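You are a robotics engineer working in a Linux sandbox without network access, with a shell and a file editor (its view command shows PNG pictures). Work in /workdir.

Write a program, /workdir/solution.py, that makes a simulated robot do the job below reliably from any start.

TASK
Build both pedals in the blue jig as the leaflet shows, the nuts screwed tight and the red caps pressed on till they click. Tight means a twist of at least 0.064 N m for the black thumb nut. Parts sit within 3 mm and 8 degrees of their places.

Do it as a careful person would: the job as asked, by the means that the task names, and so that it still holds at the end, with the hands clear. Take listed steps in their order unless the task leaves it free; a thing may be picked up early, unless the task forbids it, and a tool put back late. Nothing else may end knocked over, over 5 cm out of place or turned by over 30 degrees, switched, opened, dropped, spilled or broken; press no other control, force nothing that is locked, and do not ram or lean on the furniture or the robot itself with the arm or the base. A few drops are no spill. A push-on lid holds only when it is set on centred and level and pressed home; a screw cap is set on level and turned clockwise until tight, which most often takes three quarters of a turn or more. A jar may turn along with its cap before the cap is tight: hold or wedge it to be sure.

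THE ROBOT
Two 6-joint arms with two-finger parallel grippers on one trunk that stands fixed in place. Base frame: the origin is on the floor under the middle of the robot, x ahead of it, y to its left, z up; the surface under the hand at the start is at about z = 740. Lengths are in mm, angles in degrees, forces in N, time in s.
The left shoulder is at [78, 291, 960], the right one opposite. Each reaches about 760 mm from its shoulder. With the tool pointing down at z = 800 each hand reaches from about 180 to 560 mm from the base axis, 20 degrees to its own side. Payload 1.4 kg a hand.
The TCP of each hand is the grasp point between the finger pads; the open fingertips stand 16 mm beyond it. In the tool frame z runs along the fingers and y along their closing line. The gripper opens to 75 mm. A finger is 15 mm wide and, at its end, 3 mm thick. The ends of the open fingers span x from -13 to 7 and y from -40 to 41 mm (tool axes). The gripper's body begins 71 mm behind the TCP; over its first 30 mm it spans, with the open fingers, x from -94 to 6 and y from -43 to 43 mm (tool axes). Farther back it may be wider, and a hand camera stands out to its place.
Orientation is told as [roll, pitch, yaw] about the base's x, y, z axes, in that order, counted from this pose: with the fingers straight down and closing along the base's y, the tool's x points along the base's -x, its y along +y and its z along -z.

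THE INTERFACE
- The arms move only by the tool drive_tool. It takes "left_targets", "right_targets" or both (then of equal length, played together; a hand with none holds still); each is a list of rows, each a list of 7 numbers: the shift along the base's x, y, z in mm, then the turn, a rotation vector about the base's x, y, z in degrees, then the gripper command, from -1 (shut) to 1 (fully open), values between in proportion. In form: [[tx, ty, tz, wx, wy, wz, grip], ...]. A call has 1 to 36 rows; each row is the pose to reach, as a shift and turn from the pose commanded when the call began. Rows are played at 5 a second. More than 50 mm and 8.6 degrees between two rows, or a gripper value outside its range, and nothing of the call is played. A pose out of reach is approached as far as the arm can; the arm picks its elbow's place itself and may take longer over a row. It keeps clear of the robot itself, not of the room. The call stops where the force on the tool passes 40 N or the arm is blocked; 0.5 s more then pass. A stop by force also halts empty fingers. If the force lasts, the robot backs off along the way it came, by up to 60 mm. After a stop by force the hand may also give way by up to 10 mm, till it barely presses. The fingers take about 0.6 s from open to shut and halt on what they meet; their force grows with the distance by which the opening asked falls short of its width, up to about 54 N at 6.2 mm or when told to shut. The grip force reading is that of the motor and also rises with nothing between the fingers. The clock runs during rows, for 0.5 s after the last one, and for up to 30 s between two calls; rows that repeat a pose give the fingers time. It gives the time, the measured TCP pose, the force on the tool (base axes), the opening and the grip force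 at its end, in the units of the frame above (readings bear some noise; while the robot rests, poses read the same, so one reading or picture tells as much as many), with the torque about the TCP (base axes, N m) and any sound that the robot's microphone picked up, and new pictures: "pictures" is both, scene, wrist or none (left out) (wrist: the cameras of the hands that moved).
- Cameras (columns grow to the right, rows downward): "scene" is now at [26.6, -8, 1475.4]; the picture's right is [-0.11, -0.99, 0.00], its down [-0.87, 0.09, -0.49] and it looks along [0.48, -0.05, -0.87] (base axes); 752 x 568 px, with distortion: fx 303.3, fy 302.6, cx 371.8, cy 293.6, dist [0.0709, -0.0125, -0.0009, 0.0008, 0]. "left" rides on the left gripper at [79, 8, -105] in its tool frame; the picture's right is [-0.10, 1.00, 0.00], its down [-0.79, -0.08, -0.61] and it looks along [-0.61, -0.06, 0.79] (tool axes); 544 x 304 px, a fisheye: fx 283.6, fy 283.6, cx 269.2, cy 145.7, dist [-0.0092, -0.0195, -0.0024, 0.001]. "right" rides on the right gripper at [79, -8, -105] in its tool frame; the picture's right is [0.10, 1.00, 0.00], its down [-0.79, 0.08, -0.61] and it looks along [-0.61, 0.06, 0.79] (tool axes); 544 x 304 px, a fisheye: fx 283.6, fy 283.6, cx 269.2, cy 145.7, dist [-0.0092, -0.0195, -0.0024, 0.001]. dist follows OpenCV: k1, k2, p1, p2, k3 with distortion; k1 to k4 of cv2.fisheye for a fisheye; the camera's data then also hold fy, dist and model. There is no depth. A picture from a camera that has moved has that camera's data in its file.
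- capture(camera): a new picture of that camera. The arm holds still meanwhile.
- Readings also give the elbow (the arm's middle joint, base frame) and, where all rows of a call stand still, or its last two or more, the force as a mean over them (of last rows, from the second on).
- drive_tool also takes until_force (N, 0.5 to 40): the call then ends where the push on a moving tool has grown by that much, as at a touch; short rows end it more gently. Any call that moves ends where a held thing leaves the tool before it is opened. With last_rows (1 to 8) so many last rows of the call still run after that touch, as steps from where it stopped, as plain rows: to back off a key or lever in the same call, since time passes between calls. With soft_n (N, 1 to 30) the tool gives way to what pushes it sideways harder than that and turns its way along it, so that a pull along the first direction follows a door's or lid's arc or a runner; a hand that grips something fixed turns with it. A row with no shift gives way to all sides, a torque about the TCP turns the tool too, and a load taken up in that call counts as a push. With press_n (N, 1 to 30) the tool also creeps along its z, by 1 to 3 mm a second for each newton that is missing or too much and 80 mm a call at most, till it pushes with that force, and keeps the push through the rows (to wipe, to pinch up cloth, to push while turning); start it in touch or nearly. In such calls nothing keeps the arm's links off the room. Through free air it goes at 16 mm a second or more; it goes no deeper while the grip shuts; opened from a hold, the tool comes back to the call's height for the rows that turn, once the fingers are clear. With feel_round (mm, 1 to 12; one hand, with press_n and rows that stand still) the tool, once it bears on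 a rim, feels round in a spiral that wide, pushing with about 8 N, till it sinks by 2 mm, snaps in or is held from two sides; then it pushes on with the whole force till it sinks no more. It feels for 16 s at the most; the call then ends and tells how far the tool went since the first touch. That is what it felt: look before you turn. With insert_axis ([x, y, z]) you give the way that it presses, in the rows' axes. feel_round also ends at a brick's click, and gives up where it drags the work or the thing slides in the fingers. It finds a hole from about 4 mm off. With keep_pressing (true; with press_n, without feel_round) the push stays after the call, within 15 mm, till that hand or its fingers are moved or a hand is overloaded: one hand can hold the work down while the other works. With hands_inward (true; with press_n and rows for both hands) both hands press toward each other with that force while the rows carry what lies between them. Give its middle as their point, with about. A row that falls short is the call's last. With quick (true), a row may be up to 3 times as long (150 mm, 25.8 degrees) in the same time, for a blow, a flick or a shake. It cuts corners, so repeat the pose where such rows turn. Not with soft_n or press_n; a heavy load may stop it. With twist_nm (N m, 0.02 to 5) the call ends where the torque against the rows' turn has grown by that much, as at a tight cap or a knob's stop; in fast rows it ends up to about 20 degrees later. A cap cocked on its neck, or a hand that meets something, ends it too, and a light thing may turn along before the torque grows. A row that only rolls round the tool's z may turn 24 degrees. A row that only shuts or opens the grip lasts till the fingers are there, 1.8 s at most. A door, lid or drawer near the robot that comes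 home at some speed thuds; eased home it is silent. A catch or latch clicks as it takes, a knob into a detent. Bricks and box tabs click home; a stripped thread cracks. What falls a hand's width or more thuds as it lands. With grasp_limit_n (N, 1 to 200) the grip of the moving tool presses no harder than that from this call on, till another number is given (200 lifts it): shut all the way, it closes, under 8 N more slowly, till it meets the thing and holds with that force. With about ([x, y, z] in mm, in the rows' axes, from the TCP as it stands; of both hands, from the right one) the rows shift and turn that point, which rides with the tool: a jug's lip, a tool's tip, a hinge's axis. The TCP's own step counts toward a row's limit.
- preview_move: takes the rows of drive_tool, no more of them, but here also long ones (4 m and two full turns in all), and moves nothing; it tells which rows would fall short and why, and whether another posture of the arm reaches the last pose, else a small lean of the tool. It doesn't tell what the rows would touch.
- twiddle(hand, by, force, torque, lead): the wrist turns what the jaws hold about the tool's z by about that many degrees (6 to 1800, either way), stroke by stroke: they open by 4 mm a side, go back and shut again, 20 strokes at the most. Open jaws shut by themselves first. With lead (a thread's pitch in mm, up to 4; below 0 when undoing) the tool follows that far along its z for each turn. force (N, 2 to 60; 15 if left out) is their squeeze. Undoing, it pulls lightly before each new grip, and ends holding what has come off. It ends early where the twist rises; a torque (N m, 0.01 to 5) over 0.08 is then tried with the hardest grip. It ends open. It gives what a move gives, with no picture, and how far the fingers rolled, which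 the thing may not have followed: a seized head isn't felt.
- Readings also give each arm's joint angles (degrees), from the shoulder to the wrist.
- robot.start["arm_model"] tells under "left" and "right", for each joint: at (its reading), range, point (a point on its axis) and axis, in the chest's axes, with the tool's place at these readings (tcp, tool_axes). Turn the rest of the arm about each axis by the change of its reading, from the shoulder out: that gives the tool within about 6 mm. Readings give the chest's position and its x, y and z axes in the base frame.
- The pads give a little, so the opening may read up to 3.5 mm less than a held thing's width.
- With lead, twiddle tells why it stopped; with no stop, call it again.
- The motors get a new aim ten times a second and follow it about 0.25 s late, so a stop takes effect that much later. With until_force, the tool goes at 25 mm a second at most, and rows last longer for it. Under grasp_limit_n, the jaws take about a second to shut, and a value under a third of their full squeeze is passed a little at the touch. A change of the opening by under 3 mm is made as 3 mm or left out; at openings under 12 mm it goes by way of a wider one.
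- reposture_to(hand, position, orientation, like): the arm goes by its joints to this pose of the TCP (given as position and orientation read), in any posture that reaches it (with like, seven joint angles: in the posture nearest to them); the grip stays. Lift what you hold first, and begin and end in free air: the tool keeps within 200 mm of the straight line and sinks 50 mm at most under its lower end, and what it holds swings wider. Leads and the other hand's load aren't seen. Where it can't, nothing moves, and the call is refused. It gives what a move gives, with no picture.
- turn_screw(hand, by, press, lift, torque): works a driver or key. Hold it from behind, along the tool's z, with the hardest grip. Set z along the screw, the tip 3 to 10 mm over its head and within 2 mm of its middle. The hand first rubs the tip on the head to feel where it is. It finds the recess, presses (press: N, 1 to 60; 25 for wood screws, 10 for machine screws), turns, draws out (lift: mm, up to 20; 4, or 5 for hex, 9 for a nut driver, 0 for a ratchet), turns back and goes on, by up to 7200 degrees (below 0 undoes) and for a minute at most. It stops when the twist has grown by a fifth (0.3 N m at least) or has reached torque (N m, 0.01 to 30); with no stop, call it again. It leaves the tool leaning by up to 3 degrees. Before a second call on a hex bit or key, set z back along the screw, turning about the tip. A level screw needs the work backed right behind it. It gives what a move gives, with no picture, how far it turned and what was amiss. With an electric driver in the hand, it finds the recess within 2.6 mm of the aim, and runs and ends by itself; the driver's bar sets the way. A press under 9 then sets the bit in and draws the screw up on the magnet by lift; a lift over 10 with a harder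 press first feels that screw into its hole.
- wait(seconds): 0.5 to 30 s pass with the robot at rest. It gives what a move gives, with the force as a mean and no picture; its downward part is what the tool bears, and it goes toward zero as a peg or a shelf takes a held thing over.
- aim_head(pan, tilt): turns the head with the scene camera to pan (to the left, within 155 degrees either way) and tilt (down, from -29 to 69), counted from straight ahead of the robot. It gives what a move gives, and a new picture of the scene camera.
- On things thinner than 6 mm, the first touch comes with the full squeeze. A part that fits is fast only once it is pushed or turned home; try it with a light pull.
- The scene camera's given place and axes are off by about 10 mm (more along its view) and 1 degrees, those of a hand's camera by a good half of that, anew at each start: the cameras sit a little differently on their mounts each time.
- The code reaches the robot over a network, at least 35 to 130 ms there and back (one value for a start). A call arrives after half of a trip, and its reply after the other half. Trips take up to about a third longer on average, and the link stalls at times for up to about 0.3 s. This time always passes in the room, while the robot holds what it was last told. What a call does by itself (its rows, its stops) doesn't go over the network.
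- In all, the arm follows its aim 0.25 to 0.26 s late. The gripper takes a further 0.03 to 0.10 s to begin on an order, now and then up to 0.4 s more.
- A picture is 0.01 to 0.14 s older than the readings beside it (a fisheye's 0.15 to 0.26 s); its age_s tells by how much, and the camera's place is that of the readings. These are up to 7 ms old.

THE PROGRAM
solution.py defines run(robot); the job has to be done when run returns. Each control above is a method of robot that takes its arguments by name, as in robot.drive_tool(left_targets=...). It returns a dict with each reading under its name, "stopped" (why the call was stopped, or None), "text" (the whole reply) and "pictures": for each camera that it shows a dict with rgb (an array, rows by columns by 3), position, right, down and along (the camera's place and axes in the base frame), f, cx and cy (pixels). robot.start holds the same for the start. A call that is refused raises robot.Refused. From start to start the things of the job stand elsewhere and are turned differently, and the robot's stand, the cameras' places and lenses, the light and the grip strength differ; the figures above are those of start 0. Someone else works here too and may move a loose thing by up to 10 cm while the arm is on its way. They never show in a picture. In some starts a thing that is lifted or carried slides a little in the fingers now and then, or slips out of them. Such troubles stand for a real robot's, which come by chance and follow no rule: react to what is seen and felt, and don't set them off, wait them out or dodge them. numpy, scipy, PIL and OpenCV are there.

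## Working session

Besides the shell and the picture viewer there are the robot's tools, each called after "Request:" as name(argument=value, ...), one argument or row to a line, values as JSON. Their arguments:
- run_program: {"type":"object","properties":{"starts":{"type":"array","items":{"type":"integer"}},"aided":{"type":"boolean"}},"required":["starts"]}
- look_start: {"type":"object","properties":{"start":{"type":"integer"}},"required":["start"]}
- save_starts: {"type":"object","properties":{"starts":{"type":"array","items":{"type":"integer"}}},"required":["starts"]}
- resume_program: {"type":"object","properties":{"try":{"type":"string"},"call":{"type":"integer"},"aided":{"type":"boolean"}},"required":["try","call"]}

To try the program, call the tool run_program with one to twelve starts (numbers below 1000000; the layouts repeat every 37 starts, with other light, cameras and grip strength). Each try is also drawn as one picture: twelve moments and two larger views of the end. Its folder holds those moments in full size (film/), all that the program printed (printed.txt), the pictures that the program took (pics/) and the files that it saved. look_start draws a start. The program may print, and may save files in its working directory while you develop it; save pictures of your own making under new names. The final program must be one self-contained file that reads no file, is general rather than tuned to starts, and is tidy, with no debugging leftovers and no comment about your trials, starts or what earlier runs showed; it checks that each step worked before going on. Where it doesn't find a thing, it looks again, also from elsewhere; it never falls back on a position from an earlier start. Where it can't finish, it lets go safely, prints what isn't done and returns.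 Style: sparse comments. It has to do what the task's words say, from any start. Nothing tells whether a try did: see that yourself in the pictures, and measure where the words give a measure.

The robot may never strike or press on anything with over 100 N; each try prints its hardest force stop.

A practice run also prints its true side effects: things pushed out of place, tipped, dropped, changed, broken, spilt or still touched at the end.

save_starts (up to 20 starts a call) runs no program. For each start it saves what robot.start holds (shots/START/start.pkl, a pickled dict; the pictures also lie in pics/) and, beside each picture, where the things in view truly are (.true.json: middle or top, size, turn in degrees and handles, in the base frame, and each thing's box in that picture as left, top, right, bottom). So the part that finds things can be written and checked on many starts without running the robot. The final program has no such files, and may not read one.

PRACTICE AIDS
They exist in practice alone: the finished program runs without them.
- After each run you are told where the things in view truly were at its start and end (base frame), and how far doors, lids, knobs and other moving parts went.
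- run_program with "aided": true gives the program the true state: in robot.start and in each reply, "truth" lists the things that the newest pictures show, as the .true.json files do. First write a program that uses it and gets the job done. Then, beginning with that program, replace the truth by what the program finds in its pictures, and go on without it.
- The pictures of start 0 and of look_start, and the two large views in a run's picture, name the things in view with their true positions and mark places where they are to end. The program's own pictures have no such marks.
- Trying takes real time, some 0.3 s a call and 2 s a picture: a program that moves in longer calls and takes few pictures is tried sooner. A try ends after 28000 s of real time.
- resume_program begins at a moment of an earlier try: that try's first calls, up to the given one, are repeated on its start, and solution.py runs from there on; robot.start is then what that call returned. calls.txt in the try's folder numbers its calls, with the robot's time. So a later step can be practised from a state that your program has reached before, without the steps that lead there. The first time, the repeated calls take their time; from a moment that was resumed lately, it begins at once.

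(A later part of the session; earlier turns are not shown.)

```bash
cd /workdir && sed -n '60,100p' bak/src_0630/h_work.py; cat dev/x3b.py | head -40; ls runs/013_start0 | head -20; for r in 011 012 013; do grep -v '^  #' runs/${r}_start0/log.txt | cut -c1-150 | grep -i -A14 -E 'body' | head -40; done
```

```text
    like = leg.target @ leg.grip.pose

    def tool(height):
        return tool_for(thing, seat().shifted(seat().axis * height + offset), like)

    cell.travel(hand, tool(marks[0][0] + 10))
    hand.drive([tool(marks[0][0])], pace=4)
    hops, k, height, tolerance = iter(HOPS[1:]), 1, *marks[0]
    while k < len(marks):
        if tolerance:
            line_up(cell, hand, lambda: tool(height), [thing, *guides], tolerance)
        far = height - marks[k][0] > 15
        hand.drive([tool(marks[k][0])], pace=8 if far else 2, dwell=1 if far else 2, loose=True)
        reached = (where(thing).p - seat().p)[2]
        say('  to %.0f at %.1f' % (marks[k][0], reached), f1(ground_axes(hand) @ (hand.pose.p - tool(reached).p)), st(hand)) #DEV
        if not blocked(hand):
            offset, (height, tolerance), k = 0 * offset, marks[k], k + 1
            continue
        hop = next(hops, None)
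        height, tolerance = reached + 5, 0.35
        hand.drive([hand.pose.shifted(Z * 9)], pace=5, dwell=0, loose=True)
        if hop is None:
            raise Trouble('the %s does not go on' % thing.kind)
        offset = np.array(hop) @ ground_axes(hand)
        hand.drive([tool(height)], pace=1.5)


def let_go(cell, thing, leg, pose, cov, rise):
    hand = leg.hand
    r = hand.drive([], leg.grip.opening, dwell=4)
    say('  open', st(hand, r)) #DEV
    thing.put(pose, cov)
    hand.load = None
    hand.drive([hand.pose.shifted(Z * rise)], pace=10, loose=True)


def toe_pose(point, R):
    """The tool's pose that puts the lowest corner of the fingertips at a point."""
    return Pose(point - R @ TOES[(TOES @ R[2]).argmin()], R)
def run(robot):
    c,(th,leg)=restore(robot); L,R=c.hands
    body=fitted(c,'body',-1)
    c.park(R)
    cap=Thing('cap',SHAPES['cap'],Pose((165,300,0)),spread((2,2,.3),1)); c.parts.append(cap)
    for hd_,t,z in((0,10,45),(-50,35,25),(50,35,25)):
        c.travel(L,Pose((165,300,28+z),attitude(hd_,t)),60); c.look(L,cap); say('cap',f1(cap.pose.p),cap.found)
    th,leg=fetch(c,'cap',-1,104,28,(0,))
    h=leg.hand
    seat=seat_of(c,-1,leg); lower(c,th,leg,seat,[(28,.8),(9,.5),(5,0)],[body])
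    checkpoint(c,(th,leg))
    for z in (3,1):
        r=h.drive([tool_for(th,seat().shifted(Z*z),h.pose)],pace=1,dwell=2,loose=True); v=c.look(h,th,learn=False); say(z,f1((v.pose@th.pose).p),st(h,r))
    at=tool_for(th,seat(),h.pose)
    for F in (4,8,12,16,20,25,30):
        r=h.drive([h.pressing(at,F)],pace=1.5,dwell=2,loose=True); v=c.look(h,th,learn=False); say('F',F,f1((v.pose@th.pose).p),f6(v.pose.minus(at)),st(h,r),mom(h,r))
        if 'click' in r['text']: break
    h.drive([at],pace=4)
    let_go(c,th,leg,seat(),spread((.3,.3,2),1),35); c.look(h,th); say('lies',f1(th.pose.p),th.found)
    checkpoint(c)
    for y in (36.9,-36.9):
        th,leg=fetch(c,'reflector',-1,34,62,np.arange(0,20,2.),y); h=leg.hand
        seat=seat_of(c,-1,leg)
        try: lower(c,th,leg,seat,[(65,.3),(55,0),(30,0),(max(leg.drop,8),0)],[body])
        except Trouble as e: say(e); return
        let_go(c,th,leg,seat(),spread((.3,.3,5),1),35); c.look(h,th); say('lies',f1(th.pose.p),th.found)
        checkpoint(c)
calls.txt
film
film.png
log.txt
look_100.pkl
look_101.pkl
look_102.pkl
look_103.pkl
look_104.pkl
pics
printed.txt
replies.pkl
solution.pygrep: runs/011_start0/log.txt: No such file or directory
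grep: runs/012_start0/log.txt: No such file or directory
```

```bash
cd /workdir && for r in 011 012 013 014; do echo "== $r"; grep -n -i -B1 -A9 'stir\|toe_pose(.*,' runs/${r}_start0/solution.py | tail -32 | cut -c1-230; done; grep -v '^  #' runs/012_start0/printed.txt | cut -c1-140 | tail -50
```

```text
== 011
== 012
== 013
1259-
1260:def toe_pose(point, R):
1261-    """The tool's pose that puts the lowest corner of the fingertips at a point."""
1262-    return Pose(point - R @ TOES[(TOES @ R[2]).argmin()], R)
1263-import pickle, time as _time
1264-LOG=[]; _T0=_time.time()
1265-def f1(v): return '['+' '.join('%.1f'%a for a in np.ravel(v))+']'
1266-def f6(e): return f1(e[:3])+f1(np.degrees(e[3:]))
1267-def say(*a): print(*a,flush=True)
1268-def note(tag,hand,view,expected,found,free,poses):
1269-    n=len(LOG); cell=hand.cell
--
1344-    c.park(R); A=attitude(-30,18); top=np.array((JIG_X,64,114.))
1345:    c.travel(L,toe_pose(top+Z*20,A),9); c.look(L,sb); say(f1(sb.pose.p))
1346:    L.drive([toe_pose(top+Z*13,A)],pace=4); line_up(c,L,lambda:toe_pose(top+Z*13,A),[sb],.6)
1347-    for z in (2,-2,-5,-8):
1348:        r=L.drive([toe_pose(top+Z*z,A)],pace=2,dwell=2,loose=True); say('press',z,st(L,r))
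1349:    L.drive([toe_pose(top+Z*15,A)],pace=6,loose=True); sb.put(Pose((JIG_X,64,102)),spread((.3,.3,3),1)); c.look(L,sb); say(f1(sb.pose.p),sb.found)
1350-    if sb.found<.5 or sb.pose.p[2]>103.5: return
1351-    for s in(1,-1):
1352-        th,leg=fetch(c,'bush',s,108,18,np.arange(0,14,1.))
1353-        seat=seat_of(c,s,leg); lower(c,th,leg,seat,[(20,.35),(10,0),(leg.drop,0)][:3 if leg.drop<8 else 2],[fitted(c,'body',s)])
1354-        let_go(c,th,leg,seat(),spread((.3,.3,2),1),22); c.look(leg.hand,th); say('lies',f1(th.pose.p),th.found)
1355-    checkpoint(c)
1356-    th,leg=fetch(c,'nut',-1,116,12,(0,))
1357-    seat=seat_of(c,-1,leg); lower(c,th,leg,seat,[(12,.35),(9,0)],[fitted(c,'body',-1)])
1358-    checkpoint(c,(th,leg))
== 014
1259-
1260:def toe_pose(point, R):
1261-    """The tool's pose that puts the lowest corner of the fingertips at a point."""
1262-    return Pose(point - R @ TOES[(TOES @ R[2]).argmin()], R)
1263-import pickle, time as _time
1264-LOG=[]; _T0=_time.time()
1265-def f1(v): return '['+' '.join('%.1f'%a for a in np.ravel(v))+']'
1266-def f6(e): return f1(e[:3])+f1(np.degrees(e[3:]))
1267-def say(*a): print(*a,flush=True)
1268-def note(tag,hand,view,expected,found,free,poses):
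1269-    n=len(LOG); cell=hand.cell
[-1.  1.  1. -1. -1. -1.] [-0.00458019  0.3291012   0.57537288 -0.90487441 -0.00146756 -0.00435709]
```

```bash
cd /workdir && for r in 010 011 012 013 014; do echo "== $r"; awk '/^def run/{p=1} p' runs/${r}_start0/solution.py | grep -v '^STATE' | cut -c1-200 | head -22; done 2>/dev/null | head -110;  grep -v '^  #' runs/013_start0/printed.txt | cut -c1-140 | head -20
```

```text
== 010
def run(robot):
    c,S=restore(robot)
    for s in(1,-1): do(c,'seal',s,24,104,np.arange(0,50,4.),[(104,3,1.5),(90,0,9)],S[s])
    for s in(1,-1): do(c,'large bearing',s,28,100,np.arange(0,50,4.),[(100,3,1.5),(86,0,9)],S[s])
    checkpoint(c,S)
    for s in(1,-1): do(c,'body',s,28,100,(0,),[(100,3,1.5),(80,0,9),(40,0,9),(16,3,.8),(9,2,.6),(4,0,9)],S[s])
    checkpoint(c,S)
    for s in(1,-1): do(c,'small bearing',s,102,24,np.arange(0,14,1.),[(24,4,.5),(18,1,9),(11,1,9)],S[s])
    checkpoint(c,S)
    for s in(1,-1): do(c,'bush',s,108,18,np.arange(0,14,1.),[(18,4,.5),(12,1,9),(5,1,9)],S[s])
    checkpoint(c,S)
== 011
def run(robot):
    c,S=restore(robot)
    for b in c.parts:
        if b.kind=='body': b.pose=Pose((JIG_X,64*np.sign(b.pose.p[1]),28))
    for s in S: S[s].pose=Pose((JIG_X,64*s,4),turn(Z,60*round(S[s].pose.yaw/60)))
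    th,leg=do(c,'bush',-1,108,18,[18],[(19,1,9)],None,release=False)
    hand=leg.hand
    checkpoint(c,(S,th,leg))
    for k,off in enumerate([(0,0),(2,0),(0,2),(-2,0),(0,-2),(2.5,2.5)]):
        tgt=lambda z:Pose((JIG_X+off[0],-64+off[1],108+z))
        hand.drive([tool_for(th,leg,tgt(24))],pace=8,trim=1); r=hand.drive([tool_for(th,leg,tgt(17))],pace=4,trim=0); c.look(hand,th)
        say('off',off,f1(where(th).p-(JIG_X,-64,108)),st(hand,r)); t=c.robot.time
        r=hand.drive([],dwell=2,trim=0,press_n=5,feel_round=4,insert_axis=[0,0,-1])
        say('felt %.1fs'%(c.robot.time-t),f1(where(th).p-(JIG_X,-64,108)),st(hand,r)); say(r['text'] if k==0 else r['text'][:230])
        x,P=hand.x.copy(),hand.P.copy(); c.look(hand,th); hand.x,hand.P=x,P
        r=hand.drive([hand.pose.shifted(Z*(132-where(th).p[2]))],pace=4,trim=0); say('up',st(hand,r))
== 012
def run(robot):
    c=Cell(Counted(robot)); cheat(c)
    for h in c.hands: h.calibrate(robot.start['pictures'][h.side])
    L,R=c.hands; c.park(R)
    g=Pose((JIG_X,64,75),attitude(-20,18))
    c.travel(L,g,15); c.look(L); L.drive([g]); c.look(L)
    a=L.arm; fk=lambda q:a.forward(q)[0]; q0=a.joints(L.sent); p0=fk(q0)
    e=np.eye(6); rad=np.radians
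    raw(L,[fk(q0-e[0]*rad(1.5))]); raw(L,[fk(q0-e[0]*rad(.4))]); see(c,L,'stair')
    for k in list(range(-3,5))+list(range(3,-5,-1)):
        raw(L,[fk(q0+e[0]*rad(.1*k))]); see(c,L,'stair')
    rng=np.random.default_rng(0)
    down=np.sign(a.joints(p0.shifted(-Z*5))-q0); say(down,np.degrees(a.joints(p0.shifted(-Z*5))-q0))
    for k in range(5):
        raw(L,[p0.moved(np.r_[rng.normal(0,5,2),15,rad(rng.normal(0,1.5,3))])])
        pre=a.joints(p0.shifted(Z*10))+rad([-1,0,0,0,-1.5,-1.5])
        raw(L,[fk(pre),fk(pre),fk((pre+q0)/2),fk((pre+3*q0)/4),p0]); see(c,L,'uni')
        raw(L,[p0.shifted(-Z*3),p0.shifted(-Z*6)]); see(c,L,'unidown')
    for k in range(5):
        raw(L,[p0.moved(np.r_[rng.normal(0,5,2),15,rad(rng.normal(0,1.5,3))])])
        amp=rad([1,.3,.5,1.5,1.5,1.5])
        raw(L,[p0]+[fk(q0+amp*(1-n/16)*(1 if n//2%2 else -1)) for n in range(16)]+[p0]); see(c,L,'dith')
== 013
def run(robot):
    c,S=restore(robot); L,R=c.hands
    for p in c.parts:
        p.rest=p.pose
        if getattr(p,'done',0):
            z={'body':28,'spindle':4,'seal':24,'large bearing':28,'small bearing':102}[p.kind]
            p.put(Pose((JIG_X,64*np.sign(p.pose.p[1]),z),turn(Z,60*round(p.pose.yaw/60)*(p.kind=='spindle'))),hinged(Z*(10-z),(.25,.25,.1),(.35,.35,1)))
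    L.x[19:22]=R.x[19:22]*0; L.P+=np.diag(L.SPREADS**2)*.1
    sb=fitted(c,'small bearing',1); sb.put(sb.pose.shifted(Z*6),spread((.3,.3,3),1))
    c.park(R); A=attitude(-30,18); top=np.array((JIG_X,64,114.))
    c.travel(L,toe_pose(top+Z*20,A),9); c.look(L,sb); say(f1(sb.pose.p))
    L.drive([toe_pose(top+Z*13,A)],pace=4); line_up(c,L,lambda:toe_pose(top+Z*13,A),[sb],.6)
    for z in (2,-2,-5,-8):
        r=L.drive([toe_pose(top+Z*z,A)],pace=2,dwell=2,loose=True); say('press',z,st(L,r))
    L.drive([toe_pose(top+Z*15,A)],pace=6,loose=True); sb.put(Pose((JIG_X,64,102)),spread((.3,.3,3),1)); c.look(L,sb); say(f1(sb.pose.p),sb.found)
    if sb.found<.5 or sb.pose.p[2]>103.5: return
    for s in(1,-1):
        th,leg=fetch(c,'bush',s,108,18,np.arange(0,14,1.))
        seat=seat_of(c,s,leg); lower(c,th,leg,seat,[(20,.35),(10,0),(leg.drop,0)][:3 if leg.drop<8 else 2],[fitted(c,'body',s)])
        let_go(c,th,leg,seat(),spread((.3,.3,2),1),22); c.look(leg.hand,th); say('lies',f1(th.pose.p),th.found)
    checkpoint(c)
    th,leg=fetch(c,'nut',-1,116,12,(0,))
== 014
def run(robot):
    c,S=restore(robot); L,R=c.hands; patch(c)
    s=-1
    th,leg=fetch(c,'bush',s,108,18,np.arange(0,14,1.))
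    seat=seat_of(c,s,leg); lower(c,th,leg,seat,[(20,.35),(10,0),(leg.drop,0)][:3 if leg.drop<8 else 2],[fitted(c,'body',s)])
    let_go(c,th,leg,seat(),spread((.3,.3,2),1),22); c.look(leg.hand,th); say('lies',f1(th.pose.p),th.found)
    th,leg=fetch(c,'nut',-1,116,12,(0,))
    seat=seat_of(c,-1,leg); lower(c,th,leg,seat,[(14,.35),(11,0)],[fitted(c,'body',-1)])
    checkpoint(c,(th,leg))
    for z in (9,7,5,3,1,-1):
        r=leg.hand.drive([tool_for(th,seat().shifted(Z*z),leg.hand.pose)],pace=1,dwell=2,loose=True); v=c.look(leg.hand,th,learn=False); say(z,f1((v.pose@th.pose).p),st(leg.hand,r))
        if blocked(leg.hand): break
    checkpoint(c,(th,leg))
```

```bash
cd /workdir && ls && wc -l src/*.py && cat mk.sh && cat lg.sh
```

```text
__pycache__
bak
dev
lg.sh
mk.sh
mont.py
o1.txt
o2.txt
off
pics
runs
shots
solution.py
src
start0
sv.py
t1.py
t10.py
t11.py
t12.py
t13.py
t14.py
t2.py
t3.py
t4.py
t5.py
t6.py
t7.py
t8.py
t9.py
tab.py
tab2.py
v.py
   243 src/a_geometry.py
   131 src/b_model.py
   320 src/c_vision.py
   252 src/d_arm.py
   247 src/e_plan.py
   106 src/f_cell.py
   286 src/g_find.py
   217 src/h_work.py
   281 src/i_steps.py
    47 src/z_run.py
  2130 total
#!/bin/bash
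# mk.sh [dev|final] [main file] [state file]
cd /workdir
if [ "$1" = final ]; then cat src/[a-z]_*.py | grep -v '#DEV' > solution.py
else cat src/[a-y]_*.py dev/hooks.py ${2:-src/z_run.py} > solution.py
 if [ -n "$3" ]; then python3 -c "import zlib,base64,sys; print('STATE=%r'%base64.b64encode(zlib.compress(open('$3','rb').read())))" >> solution.py; else echo "STATE=None" >> solution.py; fi
fi
python3 -m py_compile solution.py && wc -l solution.py
#!/bin/bash
# lg.sh run_start [from-call to-call] : compact log
f=/workdir/runs/$1/log.txt
if [ -z "$2" ]; then grep -v -E '^  #|^    miss |checkpoint|^pick|^  shut|^later|^  STOP|  raised|  hunt|missing\?' $f | sed -E 's/ gap [0-9.]+ F/ F/; s/ to\[[-0-9. ]*\]//; s/ r[0-9]+\)/)/' | cut -c1-150
else awk -v a=$2 -v b=$3 '{ if (match($0,/[ (]c[0-9]+ /)) c=substr($0,RSTART+2,RLENGTH-3)+0; if (c>=a && c<=b) print }' $f | cut -c1-185; fi
```

```bash
cd /workdir && cat src/a_geometry.py src/b_model.py
```

```text
import contextlib
import functools
import itertools

import cv2
import numpy as np
from scipy.spatial import ConvexHull

X, Y, Z = np.eye(3)


def unit(v):
    return v / (np.linalg.norm(v, axis=-1, keepdims=True) + 1e-12)


def rot(w):
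    return cv2.Rodrigues(np.asarray(w, float))[0]


def rotvec(R):
    w = np.array([R[2, 1] - R[1, 2], R[0, 2] - R[2, 0], R[1, 0] - R[0, 1]]) / 2
    s, c = np.linalg.norm(w), (np.trace(R) - 1) / 2
    if c < -0.99:
        return cv2.Rodrigues(np.ascontiguousarray(R))[0].ravel()
    return w if s < 1e-9 else w * np.arctan2(s, c) / s


def turn(axis, degrees):
    return rot(np.asarray(axis, float) * np.radians(degrees))


def angle(a, b):
    return float(np.degrees(np.arccos(np.clip(unit(a) @ unit(b), -1, 1))))


def wrap(degrees, period=360):
    return (degrees + period / 2) % period - period / 2


def swing(a, b):
    """The shortest rotation that takes direction a to direction b."""
    return turn(unit(np.cross(a, b)), angle(a, b))


def square(R):
    u, _, v = np.linalg.svd(R)
    return u @ v


def spread(shift, degrees):
    """Covariance of a pose from standard deviations in mm and degrees."""
    return np.diag(np.r_[np.broadcast_to(shift, 3), np.radians(np.broadcast_to(degrees, 3))] ** 2)


def lever(r):
    """Maps a small motion (shift, turn) about one point to that about a point r away."""
    A = np.eye(6)
    A[:3, 3:] = [[0, r[2], -r[1]], [-r[2], 0, r[0]], [r[1], -r[0], 0]]
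    return A


def hinged(r, shift, degrees):
    """Covariance of a pose that turns about a point r away from its origin."""
    return lever(-r) @ spread(shift, degrees) @ lever(-r).T


def both(R):
    return np.kron(np.eye(2), R)


class Pose:
    def __init__(self, p=(0, 0, 0), R=None):
        self.p = np.array(p, float)
        self.R = np.eye(3) if R is None else R

    def __matmul__(self, other):
        if isinstance(other, Pose):
            return Pose(self.p + self.R @ other.p, self.R @ other.R)
        return np.asarray(other, float) @ self.R.T + self.p

    def inv(self):
        return Pose(-self.p @ self.R, self.R.T)

    def local(self, points):
        return (points - self.p) @ self.R

    def moved(self, x):
        return Pose(self.p + x[:3], rot(x[3:]) @ self.R)

    def shifted(self, d):
        return Pose(self.p + d, self.R)

    def turned(self, R, about):
        return Pose(about + R @ (self.p - about), R @ self.R)

    def minus(self, other):
        return np.r_[self.p - other.p, rotvec(self.R @ other.R.T)]

    @property
    def axis(self):
        return self.R[:, 2]

    @property
    def yaw(self):
        return float(np.degrees(np.arctan2(self.R[1, 0] - self.R[0, 1], self.R[0, 0] + self.R[1, 1])))


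class Block:
    """A convex solid, given by its corners."""

    def __init__(self, corners, stuff, seen=True):
        self.corners = np.array(corners, float)
        self.stuff, self.seen = stuff, seen
        hull = ConvexHull(self.corners)
        eq = hull.equations
        self.planes = eq[np.unique(np.round(eq, 4) + 0.0, axis=0, return_index=True)[1]]
        edges = {}
        for i, (face, around) in enumerate(zip(hull.simplices, hull.neighbors)):
            for k, j in enumerate(around):
                if eq[i, :3] @ eq[j, :3] < 0.9999:
                    edges[tuple(sorted(np.delete(face, k)))] = (eq[i], eq[j])
        order = sorted(edges)
        self.ends = self.corners[np.array(order)]
        self.sides = np.array([edges[e] for e in order])
        self.centre = (self.corners.min(0) + self.corners.max(0)) / 2
        self.radius = np.linalg.norm(self.corners - self.centre, axis=1).max()
        self.outlines = {}

    def outline(self, eye, step):
        if step not in self.outlines:
            span = self.ends[:, 1] - self.ends[:, 0]
            count = np.maximum(1, np.linalg.norm(span, axis=1) / step + 0.13).astype(int)
            edge = np.repeat(np.arange(len(count)), count)
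            t = np.concatenate([(np.arange(n) + 0.5) / n for n in count])
            self.outlines[step] = self.ends[edge, 0] + span[edge] * t[:, None], unit(span)[edge], edge
        points, tangents, edge = self.outlines[step]
        return points, tangents, ((self.sides @ np.r_[eye, 1]).max(1) > 0)[edge]

    def cast(self, eye, rays):
        slope = rays @ self.planes[:, :3].T
        slope[np.abs(slope) < 1e-12] = 1e-12
        t = -(self.planes @ np.r_[eye, 1]) / slope
        entry = np.where(slope < 0, t, -np.inf)
        face, near = entry.argmax(1), entry.max(1)
        near[(near > np.where(slope > 0, t, np.inf).min(1)) | (near < 0)] = np.inf
        return near, self.planes[face, :3], np.full(len(rays), self.stuff)

    def distance(self, points):
        out = points @ self.planes[:, :3].T + self.planes[:, 3]
        if len(self.planes) == 6:
            return np.where(out.max(1) > 0, np.linalg.norm(np.maximum(out, 0), axis=1), out.max(1))
        return out.max(1)

    def skin(self, step):
        return self.outline(self.centre, step)[0]


def box(x, y, z, stuff, seen=True):
    return Block([(a, b, c) for a in x for b in y for c in z], stuff, seen)


def prism(polygon, z, stuff):
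    return Block([(a, b, c) for a, b in polygon for c in z], stuff)


def hexagon(flats, x=0.0, y=0.0):
    a = np.radians(np.arange(30, 390, 60))
    return np.c_[np.cos(a), np.sin(a)] * flats / np.sqrt(3) + (x, y)


class Turned:
    """A solid of revolution about z. Its profile runs (r, z[, stuff]) from the bottom outward, up and back in."""

    def __init__(self, profile, stuff, at=(0, 0), seen=True):
        self.at = np.array([at[0], at[1], 0.0])
        self.seen = seen
        self.stuffs = np.array([p[2] if len(p) > 2 else stuff for p in profile[:-1]])
        self.profile = np.array([p[:2] for p in profile], float)
        (self.r0, self.z0), (self.r1, self.z1) = self.profile[:-1].T, self.profile[1:].T
        self.normal = unit(np.c_[self.z1 - self.z0, self.r0 - self.r1])
        self.flat = np.abs(self.z1 - self.z0) < 1e-9
        self.slope = (self.r1 - self.r0) / np.where(self.flat, 1, self.z1 - self.z0)
        self.low, self.high = self.profile[:, 1].min(), self.profile[:, 1].max()
        self.width = self.profile[:, 0].max()
        self.centre = self.at + Z * (self.low + self.high) / 2
        self.radius = np.hypot(self.width, (self.high - self.low) / 2)
        self.outlines = {}

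    def outline(self, eye, step):
        if step not in self.outlines:
            rims = self.profile[:-1] if (self.profile[0] == self.profile[-1]).all() else self.profile
            points, tangents = [], []
            for r, z in rims[rims[:, 0] > 0]:
                a = np.linspace(0, 2 * np.pi, 4 * max(2, int(1.6 * r / step + 0.37)), endpoint=False)
                points.append(np.c_[r * np.cos(a), r * np.sin(a), 0 * a + z])
                tangents.append(np.c_[-np.sin(a), np.cos(a), 0 * a])
            count = np.where(self.flat | (self.z1 < self.z0), 0, (self.z1 - self.z0) / step + 0.63).astype(int)
            k = np.repeat(np.arange(len(count)), count)
            t = np.concatenate([(np.arange(n) + 0.5) / max(n, 1) for n in count])
            self.outlines[step] = np.vstack(points), np.vstack(tangents), k, t
        points, tangents, k, t = self.outlines[step]
        e = eye - self.at
        z = self.z0[k] + t * (self.z1 - self.z0)[k]
        r = self.r0[k] + t * (self.r1 - self.r0)[k]
        c = (r + self.slope[k] * (e[2] - z)) / (np.hypot(e[0], e[1]) + 1e-9)
        half = np.arccos(np.clip(c, -1, 1))
        a = np.arctan2(e[1], e[0]) + np.r_[half, -half]
        r, z, s = np.tile(r, 2), np.tile(z, 2), np.tile(self.slope[k], 2)
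        valid = np.r_[np.ones(len(points), bool), np.tile(np.abs(c) < 1, 2)]
        points = np.vstack([points, np.c_[r * np.cos(a), r * np.sin(a), z]])
        tangents = np.vstack([tangents, unit(np.c_[s * np.cos(a), s * np.sin(a), 1 + 0 * a])])
        return points + self.at, tangents, valid

    def cast(self, eye, rays):
        e = eye - self.at
        dx, dy, dz = rays.T[:, :, None]
        r_eye = self.r0 + self.slope * (e[2] - self.z0)
        a = dx * dx + dy * dy - (self.slope * dz) ** 2 + 1e-12
        b = e[0] * dx + e[1] * dy - r_eye * self.slope * dz
        disc = b * b - a * (e[0] ** 2 + e[1] ** 2 - r_eye ** 2)
        t = (-b - np.sign(self.z1 - self.z0) * np.sqrt(np.maximum(disc, 0))) / a
        t = np.where(self.flat, (self.z0 - e[2]) / (dz + 1e-12), t)
        x, y, z = e[0] + t * dx, e[1] + t * dy, e[2] + t * dz
        r = np.hypot(x, y)
        inside = np.where(self.flat, (r - self.r0) * (r - self.r1) <= 0,
                          (disc > 0) & ((z - self.z0) * (z - self.z1) <= 0))
        t = np.where(inside & (t > 0), t, np.inf)
        k, i = t.argmin(1), np.arange(len(rays))
        radial = self.normal[k, 0] / (r[i, k] + 1e-9)
        return t[i, k], np.c_[x[i, k] * radial, y[i, k] * radial, self.normal[k, 1]], self.stuffs[k]

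    def distance(self, points):
        q = points - self.at
        r, z = np.hypot(q[:, 0], q[:, 1])[:, None], q[:, 2:]
        dr, dz = self.r1 - self.r0, self.z1 - self.z0
        t = np.clip(((r - self.r0) * dr + (z - self.z0) * dz) / (dr * dr + dz * dz), 0, 1)
        gap = np.hypot(r - self.r0 - t * dr, z - self.z0 - t * dz).min(1)
        crossed = ((self.z0 > z) != (self.z1 > z)) & (self.r0 + self.slope * (z - self.z0) > r)
        return np.where(crossed.sum(1) % 2 == 1, -gap, gap)

    def skin(self, step):
        sides = [self.outline(self.centre + 1e4 * d, step) for d in (X, Y)]
        return np.vstack([p[ok] for p, _, ok in sides])


# Shapes, in mm. The board's frame starts on its top, in the middle of the row of rings; x points to the jig.
(OTHER, WOOD, MAT, BLUE, SOCKET, WHITE, STAND, GREEN, BRASS, STEEL, MIRROR, ALLOY, DARK, RED, AMBER, BLACK, ROSE,
 MAROON, DUSK, FINGER) = range(20)
COLOURS = np.array([  # lit from above, and on an upright face
    [(120, 120, 120), (120, 120, 120)],
    [(195, 165, 118), (95, 78, 48)],
    [(102, 120, 95), (70, 84, 64)],
    [(58, 95, 118), (50, 64, 66)],
    [(12, 25, 33), (12, 25, 33)],
    [(225, 218, 195), (135, 126, 110)],
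    [(140, 108, 68), (58, 39, 19)],
    [(36, 105, 52), (22, 62, 32)],
    [(190, 145, 45), (125, 82, 17)],
    [(135, 128, 115), (112, 96, 72)],
    [(95, 92, 86), (72, 66, 56)],
    [(150, 145, 132), (108, 98, 80)],
    [(35, 32, 28), (35, 32, 28)],
    [(190, 44, 36), (155, 33, 26)],
    [(255, 175, 90), (180, 95, 28)],
    [(72, 67, 58), (26, 21, 15)],
    [(170, 45, 45), (170, 45, 45)],
    [(55, 10, 8), (55, 10, 8)],
    [(90, 50, 50), (60, 13, 9)],
    [(45, 42, 38), (38, 34, 29)]], float)

TABLE_HEIGHT = 740.0
THICKNESS = 12.0
BOARD_X, BOARD_Y = (-41.7, 216.5), (-314.0, 314.0)
AREA = np.array([(-115, -410), (390, 410)])  # where parts may lie
JIG_X, JIG_TOP, SOCKET_Y = 149.8, 20.0, 64.0
STAND_TOP = 10.0
RINGS = {  # place in the row, radius, bore, height, radius of its stand
    'large bearing': (45, 10.6, 6.0, 7.0, 9.0),
    'bush': (100, 6.5, 3.7, 8.0, 5.6),
    'seal': (155, 11.5, 6.1, 4.0, 9.5),
    'small bearing': (210, 8.5, 3.65, 6.0, 7.0),
    'nut': (265, 8.1, 3.55, 11.0, 6.5)}
CHANNEL_Y = 36.9
CAP = [(0, 25, MAROON), (10.8, 25, MAROON), (10.8, 0), (13, 0), (13, 22), (10, 27), (0, 27)]
POST = [(10.75, JIG_TOP), (16.9, JIG_TOP), (16.9, 42), (13.3, 42), (10.75, 37)]


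def pillar(radius, top, at):
    return Turned([(0, 0), (radius, 0), (radius, top), (0, top)], STAND, at)


def board_solids():
    outline = [(JIG_X + a * (31.7 - u), b * (124.7 - v)) for a in (1, -1) for b in (1, -1) for u, v in ((0, 3), (3, 0))]
    solids = [box(BOARD_X, BOARD_Y, (-THICKNESS, 0), WOOD), box((-90, 370), (-365, 365), (-22, -11.2), MAT, False),
              prism(outline, (0, JIG_TOP), BLUE)]
    for s in (1, -1):
        solids.append(prism(hexagon(17.4, JIG_X, s * SOCKET_Y), (JIG_TOP - 0.3, JIG_TOP + 0.02), SOCKET))
        solids += [Block([(JIG_X + a * x, s * SOCKET_Y + b * y, z) for x, z in POST for y in (32, 42)], WHITE)
                   for a in (1, -1) for b in (1, -1)]
        solids += [pillar(ring[4], STAND_TOP, (0, s * ring[0])) for ring in RINGS.values()]
        solids += [box((76.5, 99.5), (s * y - 8, s * y + 8), (0, 18.2), STAND) for y in (165, 220)]
        solids.append(pillar(13.9, 12.9, (102.9, s * 280)))
        solids.append(Turned([(0, 0), (12.8, 0), (12.8, 4), (9.7, 4), (9.7, 9.2), (0, 9.2)], STAND, (179.7, s * 214.8)))
    return solids


def bench_solids():
    """The bench, and the room beside and behind the mat that the hands stay out of."""
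    spans = [((-115, 700), (-620, 620), (-60, -THICKNESS)), ((345, 700), (-620, 620), (-60, 45)), ((420, 700), (-620, 620), (-60, 400))]
    for s in (1, -1):
        spans += [((-115, 700), (s * 425, s * 620), (-60, 25)), ((-300, 700), (s * 575, s * 800), (-60, 600))]
    return [box(*span, OTHER, False) for span in spans]


def ring_solids(kind, stuff, face=None):
    _, r, bore, h, _ = RINGS[kind]
    top = [(r - 1.3, h, face), (bore + 1.3, h)] if face else []
    return [Turned([(bore, 0), (r, 0), (r, h), *top, (bore, h), (bore, 0)], stuff)]


def body_solids():
    solids = [Turned([(10.8, 0), (12.9, 0), (12.9, 9.1), (10.1, 11.7), (10.1, 62.1), (12.9, 64.3), (12.9, 76), (10.4, 76),
                      (10.4, 80), (8.65, 80, DARK), (8.65, 74, DARK), (6.6, 74, DARK), (6.6, 7), (10.8, 7), (10.8, 0)], ALLOY)]
    for s in (1, -1):
        solids += [box((-6.55, 6.55), (s * 10, s * 30.1), z, ALLOY) for z in ((6.8, 12.5), (57.1, 63.1))]
        solids.append(box((-9.65, 9.65), (s * 30.1, s * 33.1), (4, 65.8), ALLOY))
        for a in (1, -1):
            solids.append(box((a * 7.3, a * 9.65), (s * 33.1, s * 40.7), (4, 65.8), ALLOY))
            solids.append(box((a * 5.1, a * 9.65), (s * 40.7, s * 43.15), (4, 65.8), ALLOY))
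    return solids + [box((-7.3, 7.3), (s * 33.1, s * 40.7), (14, 65.7), DARK, False) for s in (1, -1)]


SHAPES = {
    'spindle': [prism(hexagon(17.1), (11.3, 20), MIRROR),
                Turned([(0, 0), (6.5, 0), (6.5, 11.3), (0, 11.3)], MIRROR),
                Turned([(0, 20), (5.85, 20), (5.85, 32), (5, 34), (3.5, 94), (3.5, 111), (3, 111), (3, 120), (0, 120)], MIRROR)],
    'seal': ring_solids('seal', GREEN),
    'large bearing': ring_solids('large bearing', STEEL, DARK),
    'body': body_solids(),
    'small bearing': ring_solids('small bearing', STEEL, ROSE),
    'bush': ring_solids('bush', BRASS),
    'nut': ring_solids('nut', BLACK),
    'cap': [Turned(CAP, RED)],
    'reflector': [box((-6.85, 6.85), (-3.3, 3.3), (0, 59.7), AMBER)]}
SHADED = {'cap': [Turned(CAP, DUSK)]}  # as it looks between the fingers
STRAYS = ('body', 'cap')  # these have no fixed place

HOMES = ([(kind, (0, s * ring[0], STAND_TOP)) for kind, ring in RINGS.items() for s in (1, -1)]
         + [('reflector', (88, s * y, 0)) for y in (165, 220) for s in (1, -1)]
         + [('spindle', (102.9, s * 280, 2)) for s in (1, -1)])


def finger_blocks(gap, slack=0.0):
    tip = [(6.3, 0, 14), (6.3, 2.8, 14), (-5.7, -0.15, 14), (-5.7, 2.5, 14)]
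    middle = [(6.4, 0, -13.2), (6.4, 7.55, -13.2), (-29.4, 0.6, -13.2), (-29.4, 2.5 + 4 * slack, -13.2)]
    root = [(6.6, 0, -45.2), (6.6, 20.7, -45.2), (-58.9, 2.9, -45.2), (-58.9, 4.5 + 14 * slack, -45.2)]
    blocks = []
    for s in (1, -1):
        blocks += [Block((np.array(corners) + Y * gap / 2) * (1, s, 1), FINGER) for corners in (tip + middle, middle + root)]
        blocks.append(box((-90, 6.6 + slack), (s * gap / 2, s * (gap / 2 + 24 + slack)), (-61 - 9 * slack, -45.2), FINGER, False))
    return blocks


def finger_solids(gap):
    return finger_blocks(gap) + [box((-94, 6.5), (gap / 2 - 36, gap / 2 + 23), (-69, -57), FINGER, False),
                                 box((-94, 4), (-43, 43), (-101, -70), FINGER, False)]


def hand_solids(gap, lens):
    """The room that a hand takes, in its tool frame."""
    camera = [lens @ (x, y, z) for x in (-13, 13) for y in (-13, 13) for z in (-23, 2)]
    bar = [np.add(end, (0, y, z)) for end in ((0, 0, -110), lens @ (0, 0, -12)) for y in (-6, 6) for z in (-6, 6)]
    return finger_blocks(gap, 1) + [box((-95, 7), (-44, 44), (-101, -69), FINGER), box((-90, 0), (-45, 45), (-270, -101), FINGER),
                                    Block(camera, FINGER), Block(bar, FINGER)]
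```

```bash
cd /workdir && cat src/d_arm.py
```

```text
DOWN = np.diag([-1.0, 1.0, -1.0])
FULL_GAP = 75.0
SPARE = 4.5  # room between an open finger and the part


class Trouble(Exception):
    """A step did not work."""
    def __init__(self, text): super().__init__(text); say('  raised:', text) #DEV


def attitude(heading, tilt):
    """Tool axes for fingers that point down, tilted toward the heading; the camera trails behind."""
    return turn(Z, heading) @ turn(Y, -tilt) @ DOWN


def spin(axis, angles, v):
    c, s = np.cos(angles)[:, None], np.sin(angles)[:, None]
    return v * c + np.cross(axis, v) * s + (v @ axis)[..., None] * axis * (1 - c)


def sweep(axis, a, b):
    return np.arctan2(np.cross(a, b) @ axis, (a * b).sum(-1) - (a @ axis) * (b @ axis))


def camera_pose(picture):
    return Pose(picture['position'], square(np.array([picture['right'], picture['down'], picture['along']]).T))


class Arm:
    """Kinematics in the base frame; joint angles are in radians."""

    def __init__(self, model, chest):
        moving = [k for k, (low, high) in enumerate(model['range']) if high > low]
        self.at, self.range = np.radians(model['at'])[moving], np.radians(model['range'])[moving]
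        self.points, self.axes = chest @ np.array(model['point'])[moving], unit(np.array(model['axis'])[moving]) @ chest.R.T
        self.tool = chest @ Pose(model['tcp'], square(np.array(model['tool_axes']).T))
        self.wrist = self.points[5] + self.axes[5] * ((self.points[4] - self.points[5]) @ self.axes[5])

    def forward(self, q):
        link, points, axes = Pose(), [], []
        for point, axis, change in zip(self.points, self.axes, q - self.at):
            points.append(link @ point)
            axes.append(link.R @ axis)
            link = link @ Pose().turned(rot(axis * change), point)
        return link @ self.tool, np.array(points), np.array(axes)

    def inverse(self, p, R):
        """Joint angles for many poses at once, and for each joint the degrees left to its limit."""
        a, P = self.axes, self.points
        G = R @ self.tool.R.T
        wrist = p + G @ (self.wrist - self.tool.p) - P[0]
        d0 = sweep(a[0], self.wrist - P[0], wrist)
        roll, side = spin(a[0], -d0, G @ a[5]), spin(a[0], -d0, G @ a[4])
        u, v = a[1] @ a[5], a[1] @ np.cross(a[4], a[5])
        d4 = np.arcsin(np.clip(roll @ a[1] * np.sign(v) / np.hypot(u, v), -1, 1)) - np.arctan(u / v)
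        pitch = sweep(a[1], spin(a[4], d4, a[5]), roll)
        d5 = sweep(a[5], a[4], spin(a[4], -d4, spin(a[1], -pitch, side)))
        span = P[0] + spin(a[0], -d0, wrist) - spin(a[1], pitch, self.wrist - P[3]) - P[1]
        upper, fore = P[2] - P[1], P[3] - P[2]
        lengths = np.linalg.norm(upper) * np.linalg.norm(fore)
        bend = np.arccos(np.clip(((span * span).sum(1) - upper @ upper - fore @ fore) / (2 * lengths), -1, 1))
        bent = sweep(a[1], upper, fore)
        d2 = np.sign(bent) * bend - bent
        d1 = sweep(a[1], upper + spin(a[1], d2, fore), span)
        q = wrap(self.at + np.c_[d0, d1, d2, pitch - d1 - d2, d4, d5] - self.range.mean(1), 2 * np.pi) + self.range.mean(1)
        room = np.degrees(np.minimum(q - self.range[:, 0], self.range[:, 1] - q))
        room[:, 2] = np.minimum(room[:, 2], 2 * np.degrees(bend) - 22)
        room[:, 0] = np.minimum(room[:, 0], (np.hypot(wrist[:, 0], wrist[:, 1]) - 90) / 3)
        return q, room

    def joints(self, pose):
        return self.inverse(pose.p[None], pose.R[None])[0][0]


class Hand:
    """One arm. A Kalman filter, fed by pictures, tells how the true pose differs from the one that the motors read."""

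    SPREADS = np.r_[np.radians([1.2, 1.2, 1.2, 2, 2, 2, 0, 0.08, 0.12, 0.5, 0.5, 0, 0, 0, 0, 0.3, 0.3, 0, 0.08]),
                    10, 10, 6, np.radians([0.5, 0.5, 1.3, 0.12, 0.12, 0.2, 0.35, 0.3, 0.25])]
    BACKLASH = np.radians(0.15)
    STIFFNESS = np.array([450, 420, 250, 45, 45, 45]) * 1000.0  # N mm per radian

    def __init__(self, cell, side):
        self.cell, self.robot, self.side = cell, cell.robot, side
        start = self.robot.start
        self.arm = Arm(start['arm_model'][side], Pose(start['chest position'], square(np.array(start['chest axes']).T)))
        self.x, self.P = np.zeros(len(self.SPREADS)), np.diag(self.SPREADS ** 2)
        self.x[18] = self.BACKLASH
        self.q, self.slack, self.parked, self.sounds = None, 0.0, False, ''
        self.load, self.width = None, 0.0
        self.hear(start)
        self.sent, self.opening = self.read, FULL_GAP
        self.lens = self.mount = self.read.inv() @ camera_pose(start['pictures'][side])
        self.shapes = {}

    def hear(self, reply):
        roll, pitch, yaw = reply[self.side + '_orientation']
        self.gap, self.force = reply[self.side + '_finger_gap'], np.array(reply[self.side + '_contact_force'])
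        self.sounds += str(reply.get('heard') or '')
        self.note(Pose(reply[self.side + '_position'], turn(Z, yaw) @ turn(Y, pitch) @ turn(X, roll) @ DOWN))

    def note(self, read):
        q = self.arm.joints(read)
        if self.q is not None:
            self.slack = float(np.clip(self.slack + (q - self.q)[0] / max(self.x[18], self.BACKLASH / 3), -1, 1))
            keep = np.ones(len(self.x))
            keep[-6:] = 0.9 * np.exp(-np.abs(q - self.q) / np.radians(12))
            self.x, self.P = self.x * keep, self.P * np.outer(keep, keep) + np.diag((1 - keep ** 2) * self.SPREADS ** 2)
        self.read, self.q = read, q

    def effects(self, q, slack):
        """How joint offsets, sag, backlash, the board's place and free play each move the tool."""
        tool, points, axes = self.arm.forward(q)
        J = np.vstack([np.cross(axes, tool.p - points).T, axes.T])
        masses = [((points[1] + points[2]) / 2, 12, 2), ((points[2] + points[3]) / 2, 10, 3), (points[3], 4, 3),
                  (points[5], 4, 5), ((points[5] + tool.p) / 2, 6, 6)]
        torque = sum(weight / 1000 * (np.cross(at - points, -Z) * axes).sum(1) * (np.arange(6) < carriers)
                     for at, weight, carriers in masses)
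        return np.hstack([J, J * (torque - (0, 9, 4.5, 0.3, 0, 0)), J * np.tanh(torque / 0.1), -J[:, :1] * slack,
                          lever(tool.p - self.cell.base.p), J])

    @property
    def pose(self):
        return self.cell.base.inv() @ self.read.moved(self.effects(self.q, self.slack) @ self.x)

    @property
    def frame(self):
        """The board's pose as this arm finds it."""
        return self.cell.base.moved(-self.x[19:25])

    @property
    def lag(self):
        return (self.read.p - self.sent.p) @ self.cell.base.R

    def doubt(self):
        H = both(self.cell.base.R.T) @ self.effects(self.q, self.slack)
        return H, H @ self.P @ H.T + spread(0.25, 0.08)

    def learn(self, pose, cov):
        H, S = self.doubt()
        K = self.P @ H.T @ np.linalg.inv(S)
        self.x = self.x + K @ pose.minus(self.pose)
        self.P = self.P - K @ (S - cov) @ K.T
        self.P = (self.P + self.P.T) / 2

    def aims(self, poses, loose):
        """The readings at which the hand truly has these poses; if loose, the base motor stands in the middle of its play."""
        slack, error, aims = self.slack, self.effects(self.q, self.slack) @ self.x, []
        link = self.q[0] - slack * self.x[18]
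        for pose in poses:
            true = self.cell.base @ pose
            for k in range(3):
                q = self.arm.joints(true.moved(-error))
                if k == 1:
                    change = q[0] - slack * self.x[18] - link
                    link += change
                    slack = 0.0 if loose else np.sign(change) if abs(change) > np.radians(0.03) else 0.6 * slack
                error = self.effects(q, slack) @ self.x
            aims.append(true.moved(-error))
        return aims

    def pressing(self, pose, force):
        """The pose to ask for so that the soft arm, held up at this pose, presses straight down with that force."""
        tool, points, axes = self.arm.forward(self.arm.joints(self.cell.base @ pose))
        J = both(self.cell.base.R.T) @ np.vstack([np.cross(axes, tool.p - points).T, axes.T])
        return pose.moved(-force * J @ (J[2] / self.STIFFNESS))

    def drive(self, poses, gap=None, pace=25.0, trim=0.0, dwell=1, loose=False, **options):
        """Goes through these true poses, `pace` mm a row. `trim` is the share of the arm's lag that is made up for."""
        self.opening = self.opening if gap is None else gap
        self.parked = False
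        origin = self.sent.moved(trim * self.read.minus(self.sent))
        rows, last = [], origin
        for aim in self.aims(poses, loose) or [origin]:
            step = aim.minus(last)
            count = int(max(np.linalg.norm(step[:3]) / pace, np.degrees(np.linalg.norm(step[3:])) / 8.4)) + 1
            rows += [last.moved(step * (k + 1) / count) for k in range(count)]
            last = aim
        rows += [last] * dwell
        grip = float(np.clip(2 * self.opening / FULL_GAP - 1, -1, 1))
        for k in range(0, len(rows), 36):
            steps = [row.minus(origin) for row in rows[k:k + 36]]
            targets = [[*map(float, np.r_[step[:3], np.degrees(step[3:])]), grip] for step in steps]
            reply = self.robot.drive_tool(**{self.side + '_targets': targets}, **options)
            self.hear(reply)
            origin = rows[k:k + 36][-1]
            self.sent = self.read if reply['stopped'] else origin
            if reply['stopped']:
                say('  STOP', reply['stopped'][:150]) #DEV
                break
        if self.load is not None:
            self.check_hold(reply)
        return reply

    def check_hold(self, reply):
        if reply['stopped']:
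            self.hear(self.robot.wait(seconds=1))
        if self.gap < 0.65 * self.width:
            part = self.release()
            part.trusted = False
            raise Trouble('the %s slipped out of the fingers' % part.kind)

    def release(self):
        part, self.load = self.load, None
        part.solids = SHAPES[part.kind]
        part.put(where(part), spread(1.5, 3))
        self.drive([], self.width + 2 * SPARE + 1, dwell=3)
        return part

    def reach(self, p, R):
        """For poses in the board's frame: joint angles, and a cost that is endless out of reach."""
        q, room = self.arm.inverse(self.frame @ p, self.frame.R @ R)
        return q, np.where(room.min(1) > 6, (np.maximum(0, 1 - room / 28) ** 2).sum(1) * 3, np.inf)

    def reaches(self, pose):
        return np.isfinite(self.reach(pose.p[None], pose.R[None])[1][0])

    def shape(self, gap):
        gap = round(gap)
        if gap not in self.shapes:
            self.shapes[gap] = Bulk(hand_solids(gap, self.lens))
        return self.shapes[gap]

    def body(self):
        body = Thing('hand', hand_solids(self.gap, self.lens))
        body.hand, body.trusted = self, False
        return body

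    def fingers(self):
        fingers = Thing('fingers', finger_solids(self.gap))
        fingers.hand, fingers.trusted = self, False
        return fingers

    def view(self):
        picture = self.robot.capture(camera=self.side)['pictures'][self.side]
        view = View(picture, self.pose, self.mount, self.doubt()[1], self)
        view.riders = [self.fingers()]
        return view

    def calibrate(self, picture):
        """Finds where the camera truly sits from the outline of the open fingers."""
        view = View(picture, Pose(), self.mount, None, self)
        fingers = self.fingers()
        fingers.cov, fingers.trusted = spread(5, 0.35), True
        backdrop = Thing('backdrop', [box((-3000, 3000), (-3000, 3000), (60, 70), OTHER, False)])
        search(view, [fingers, backdrop], fingers, bright=True)
        found = fit([view], [fingers], [fingers], reaches=(5, 3, 2, 2), start=[Pose()], noise=0.4)
        if found > 0.5:
            self.mount = fingers.pose.inv() @ self.mount
        return found
```

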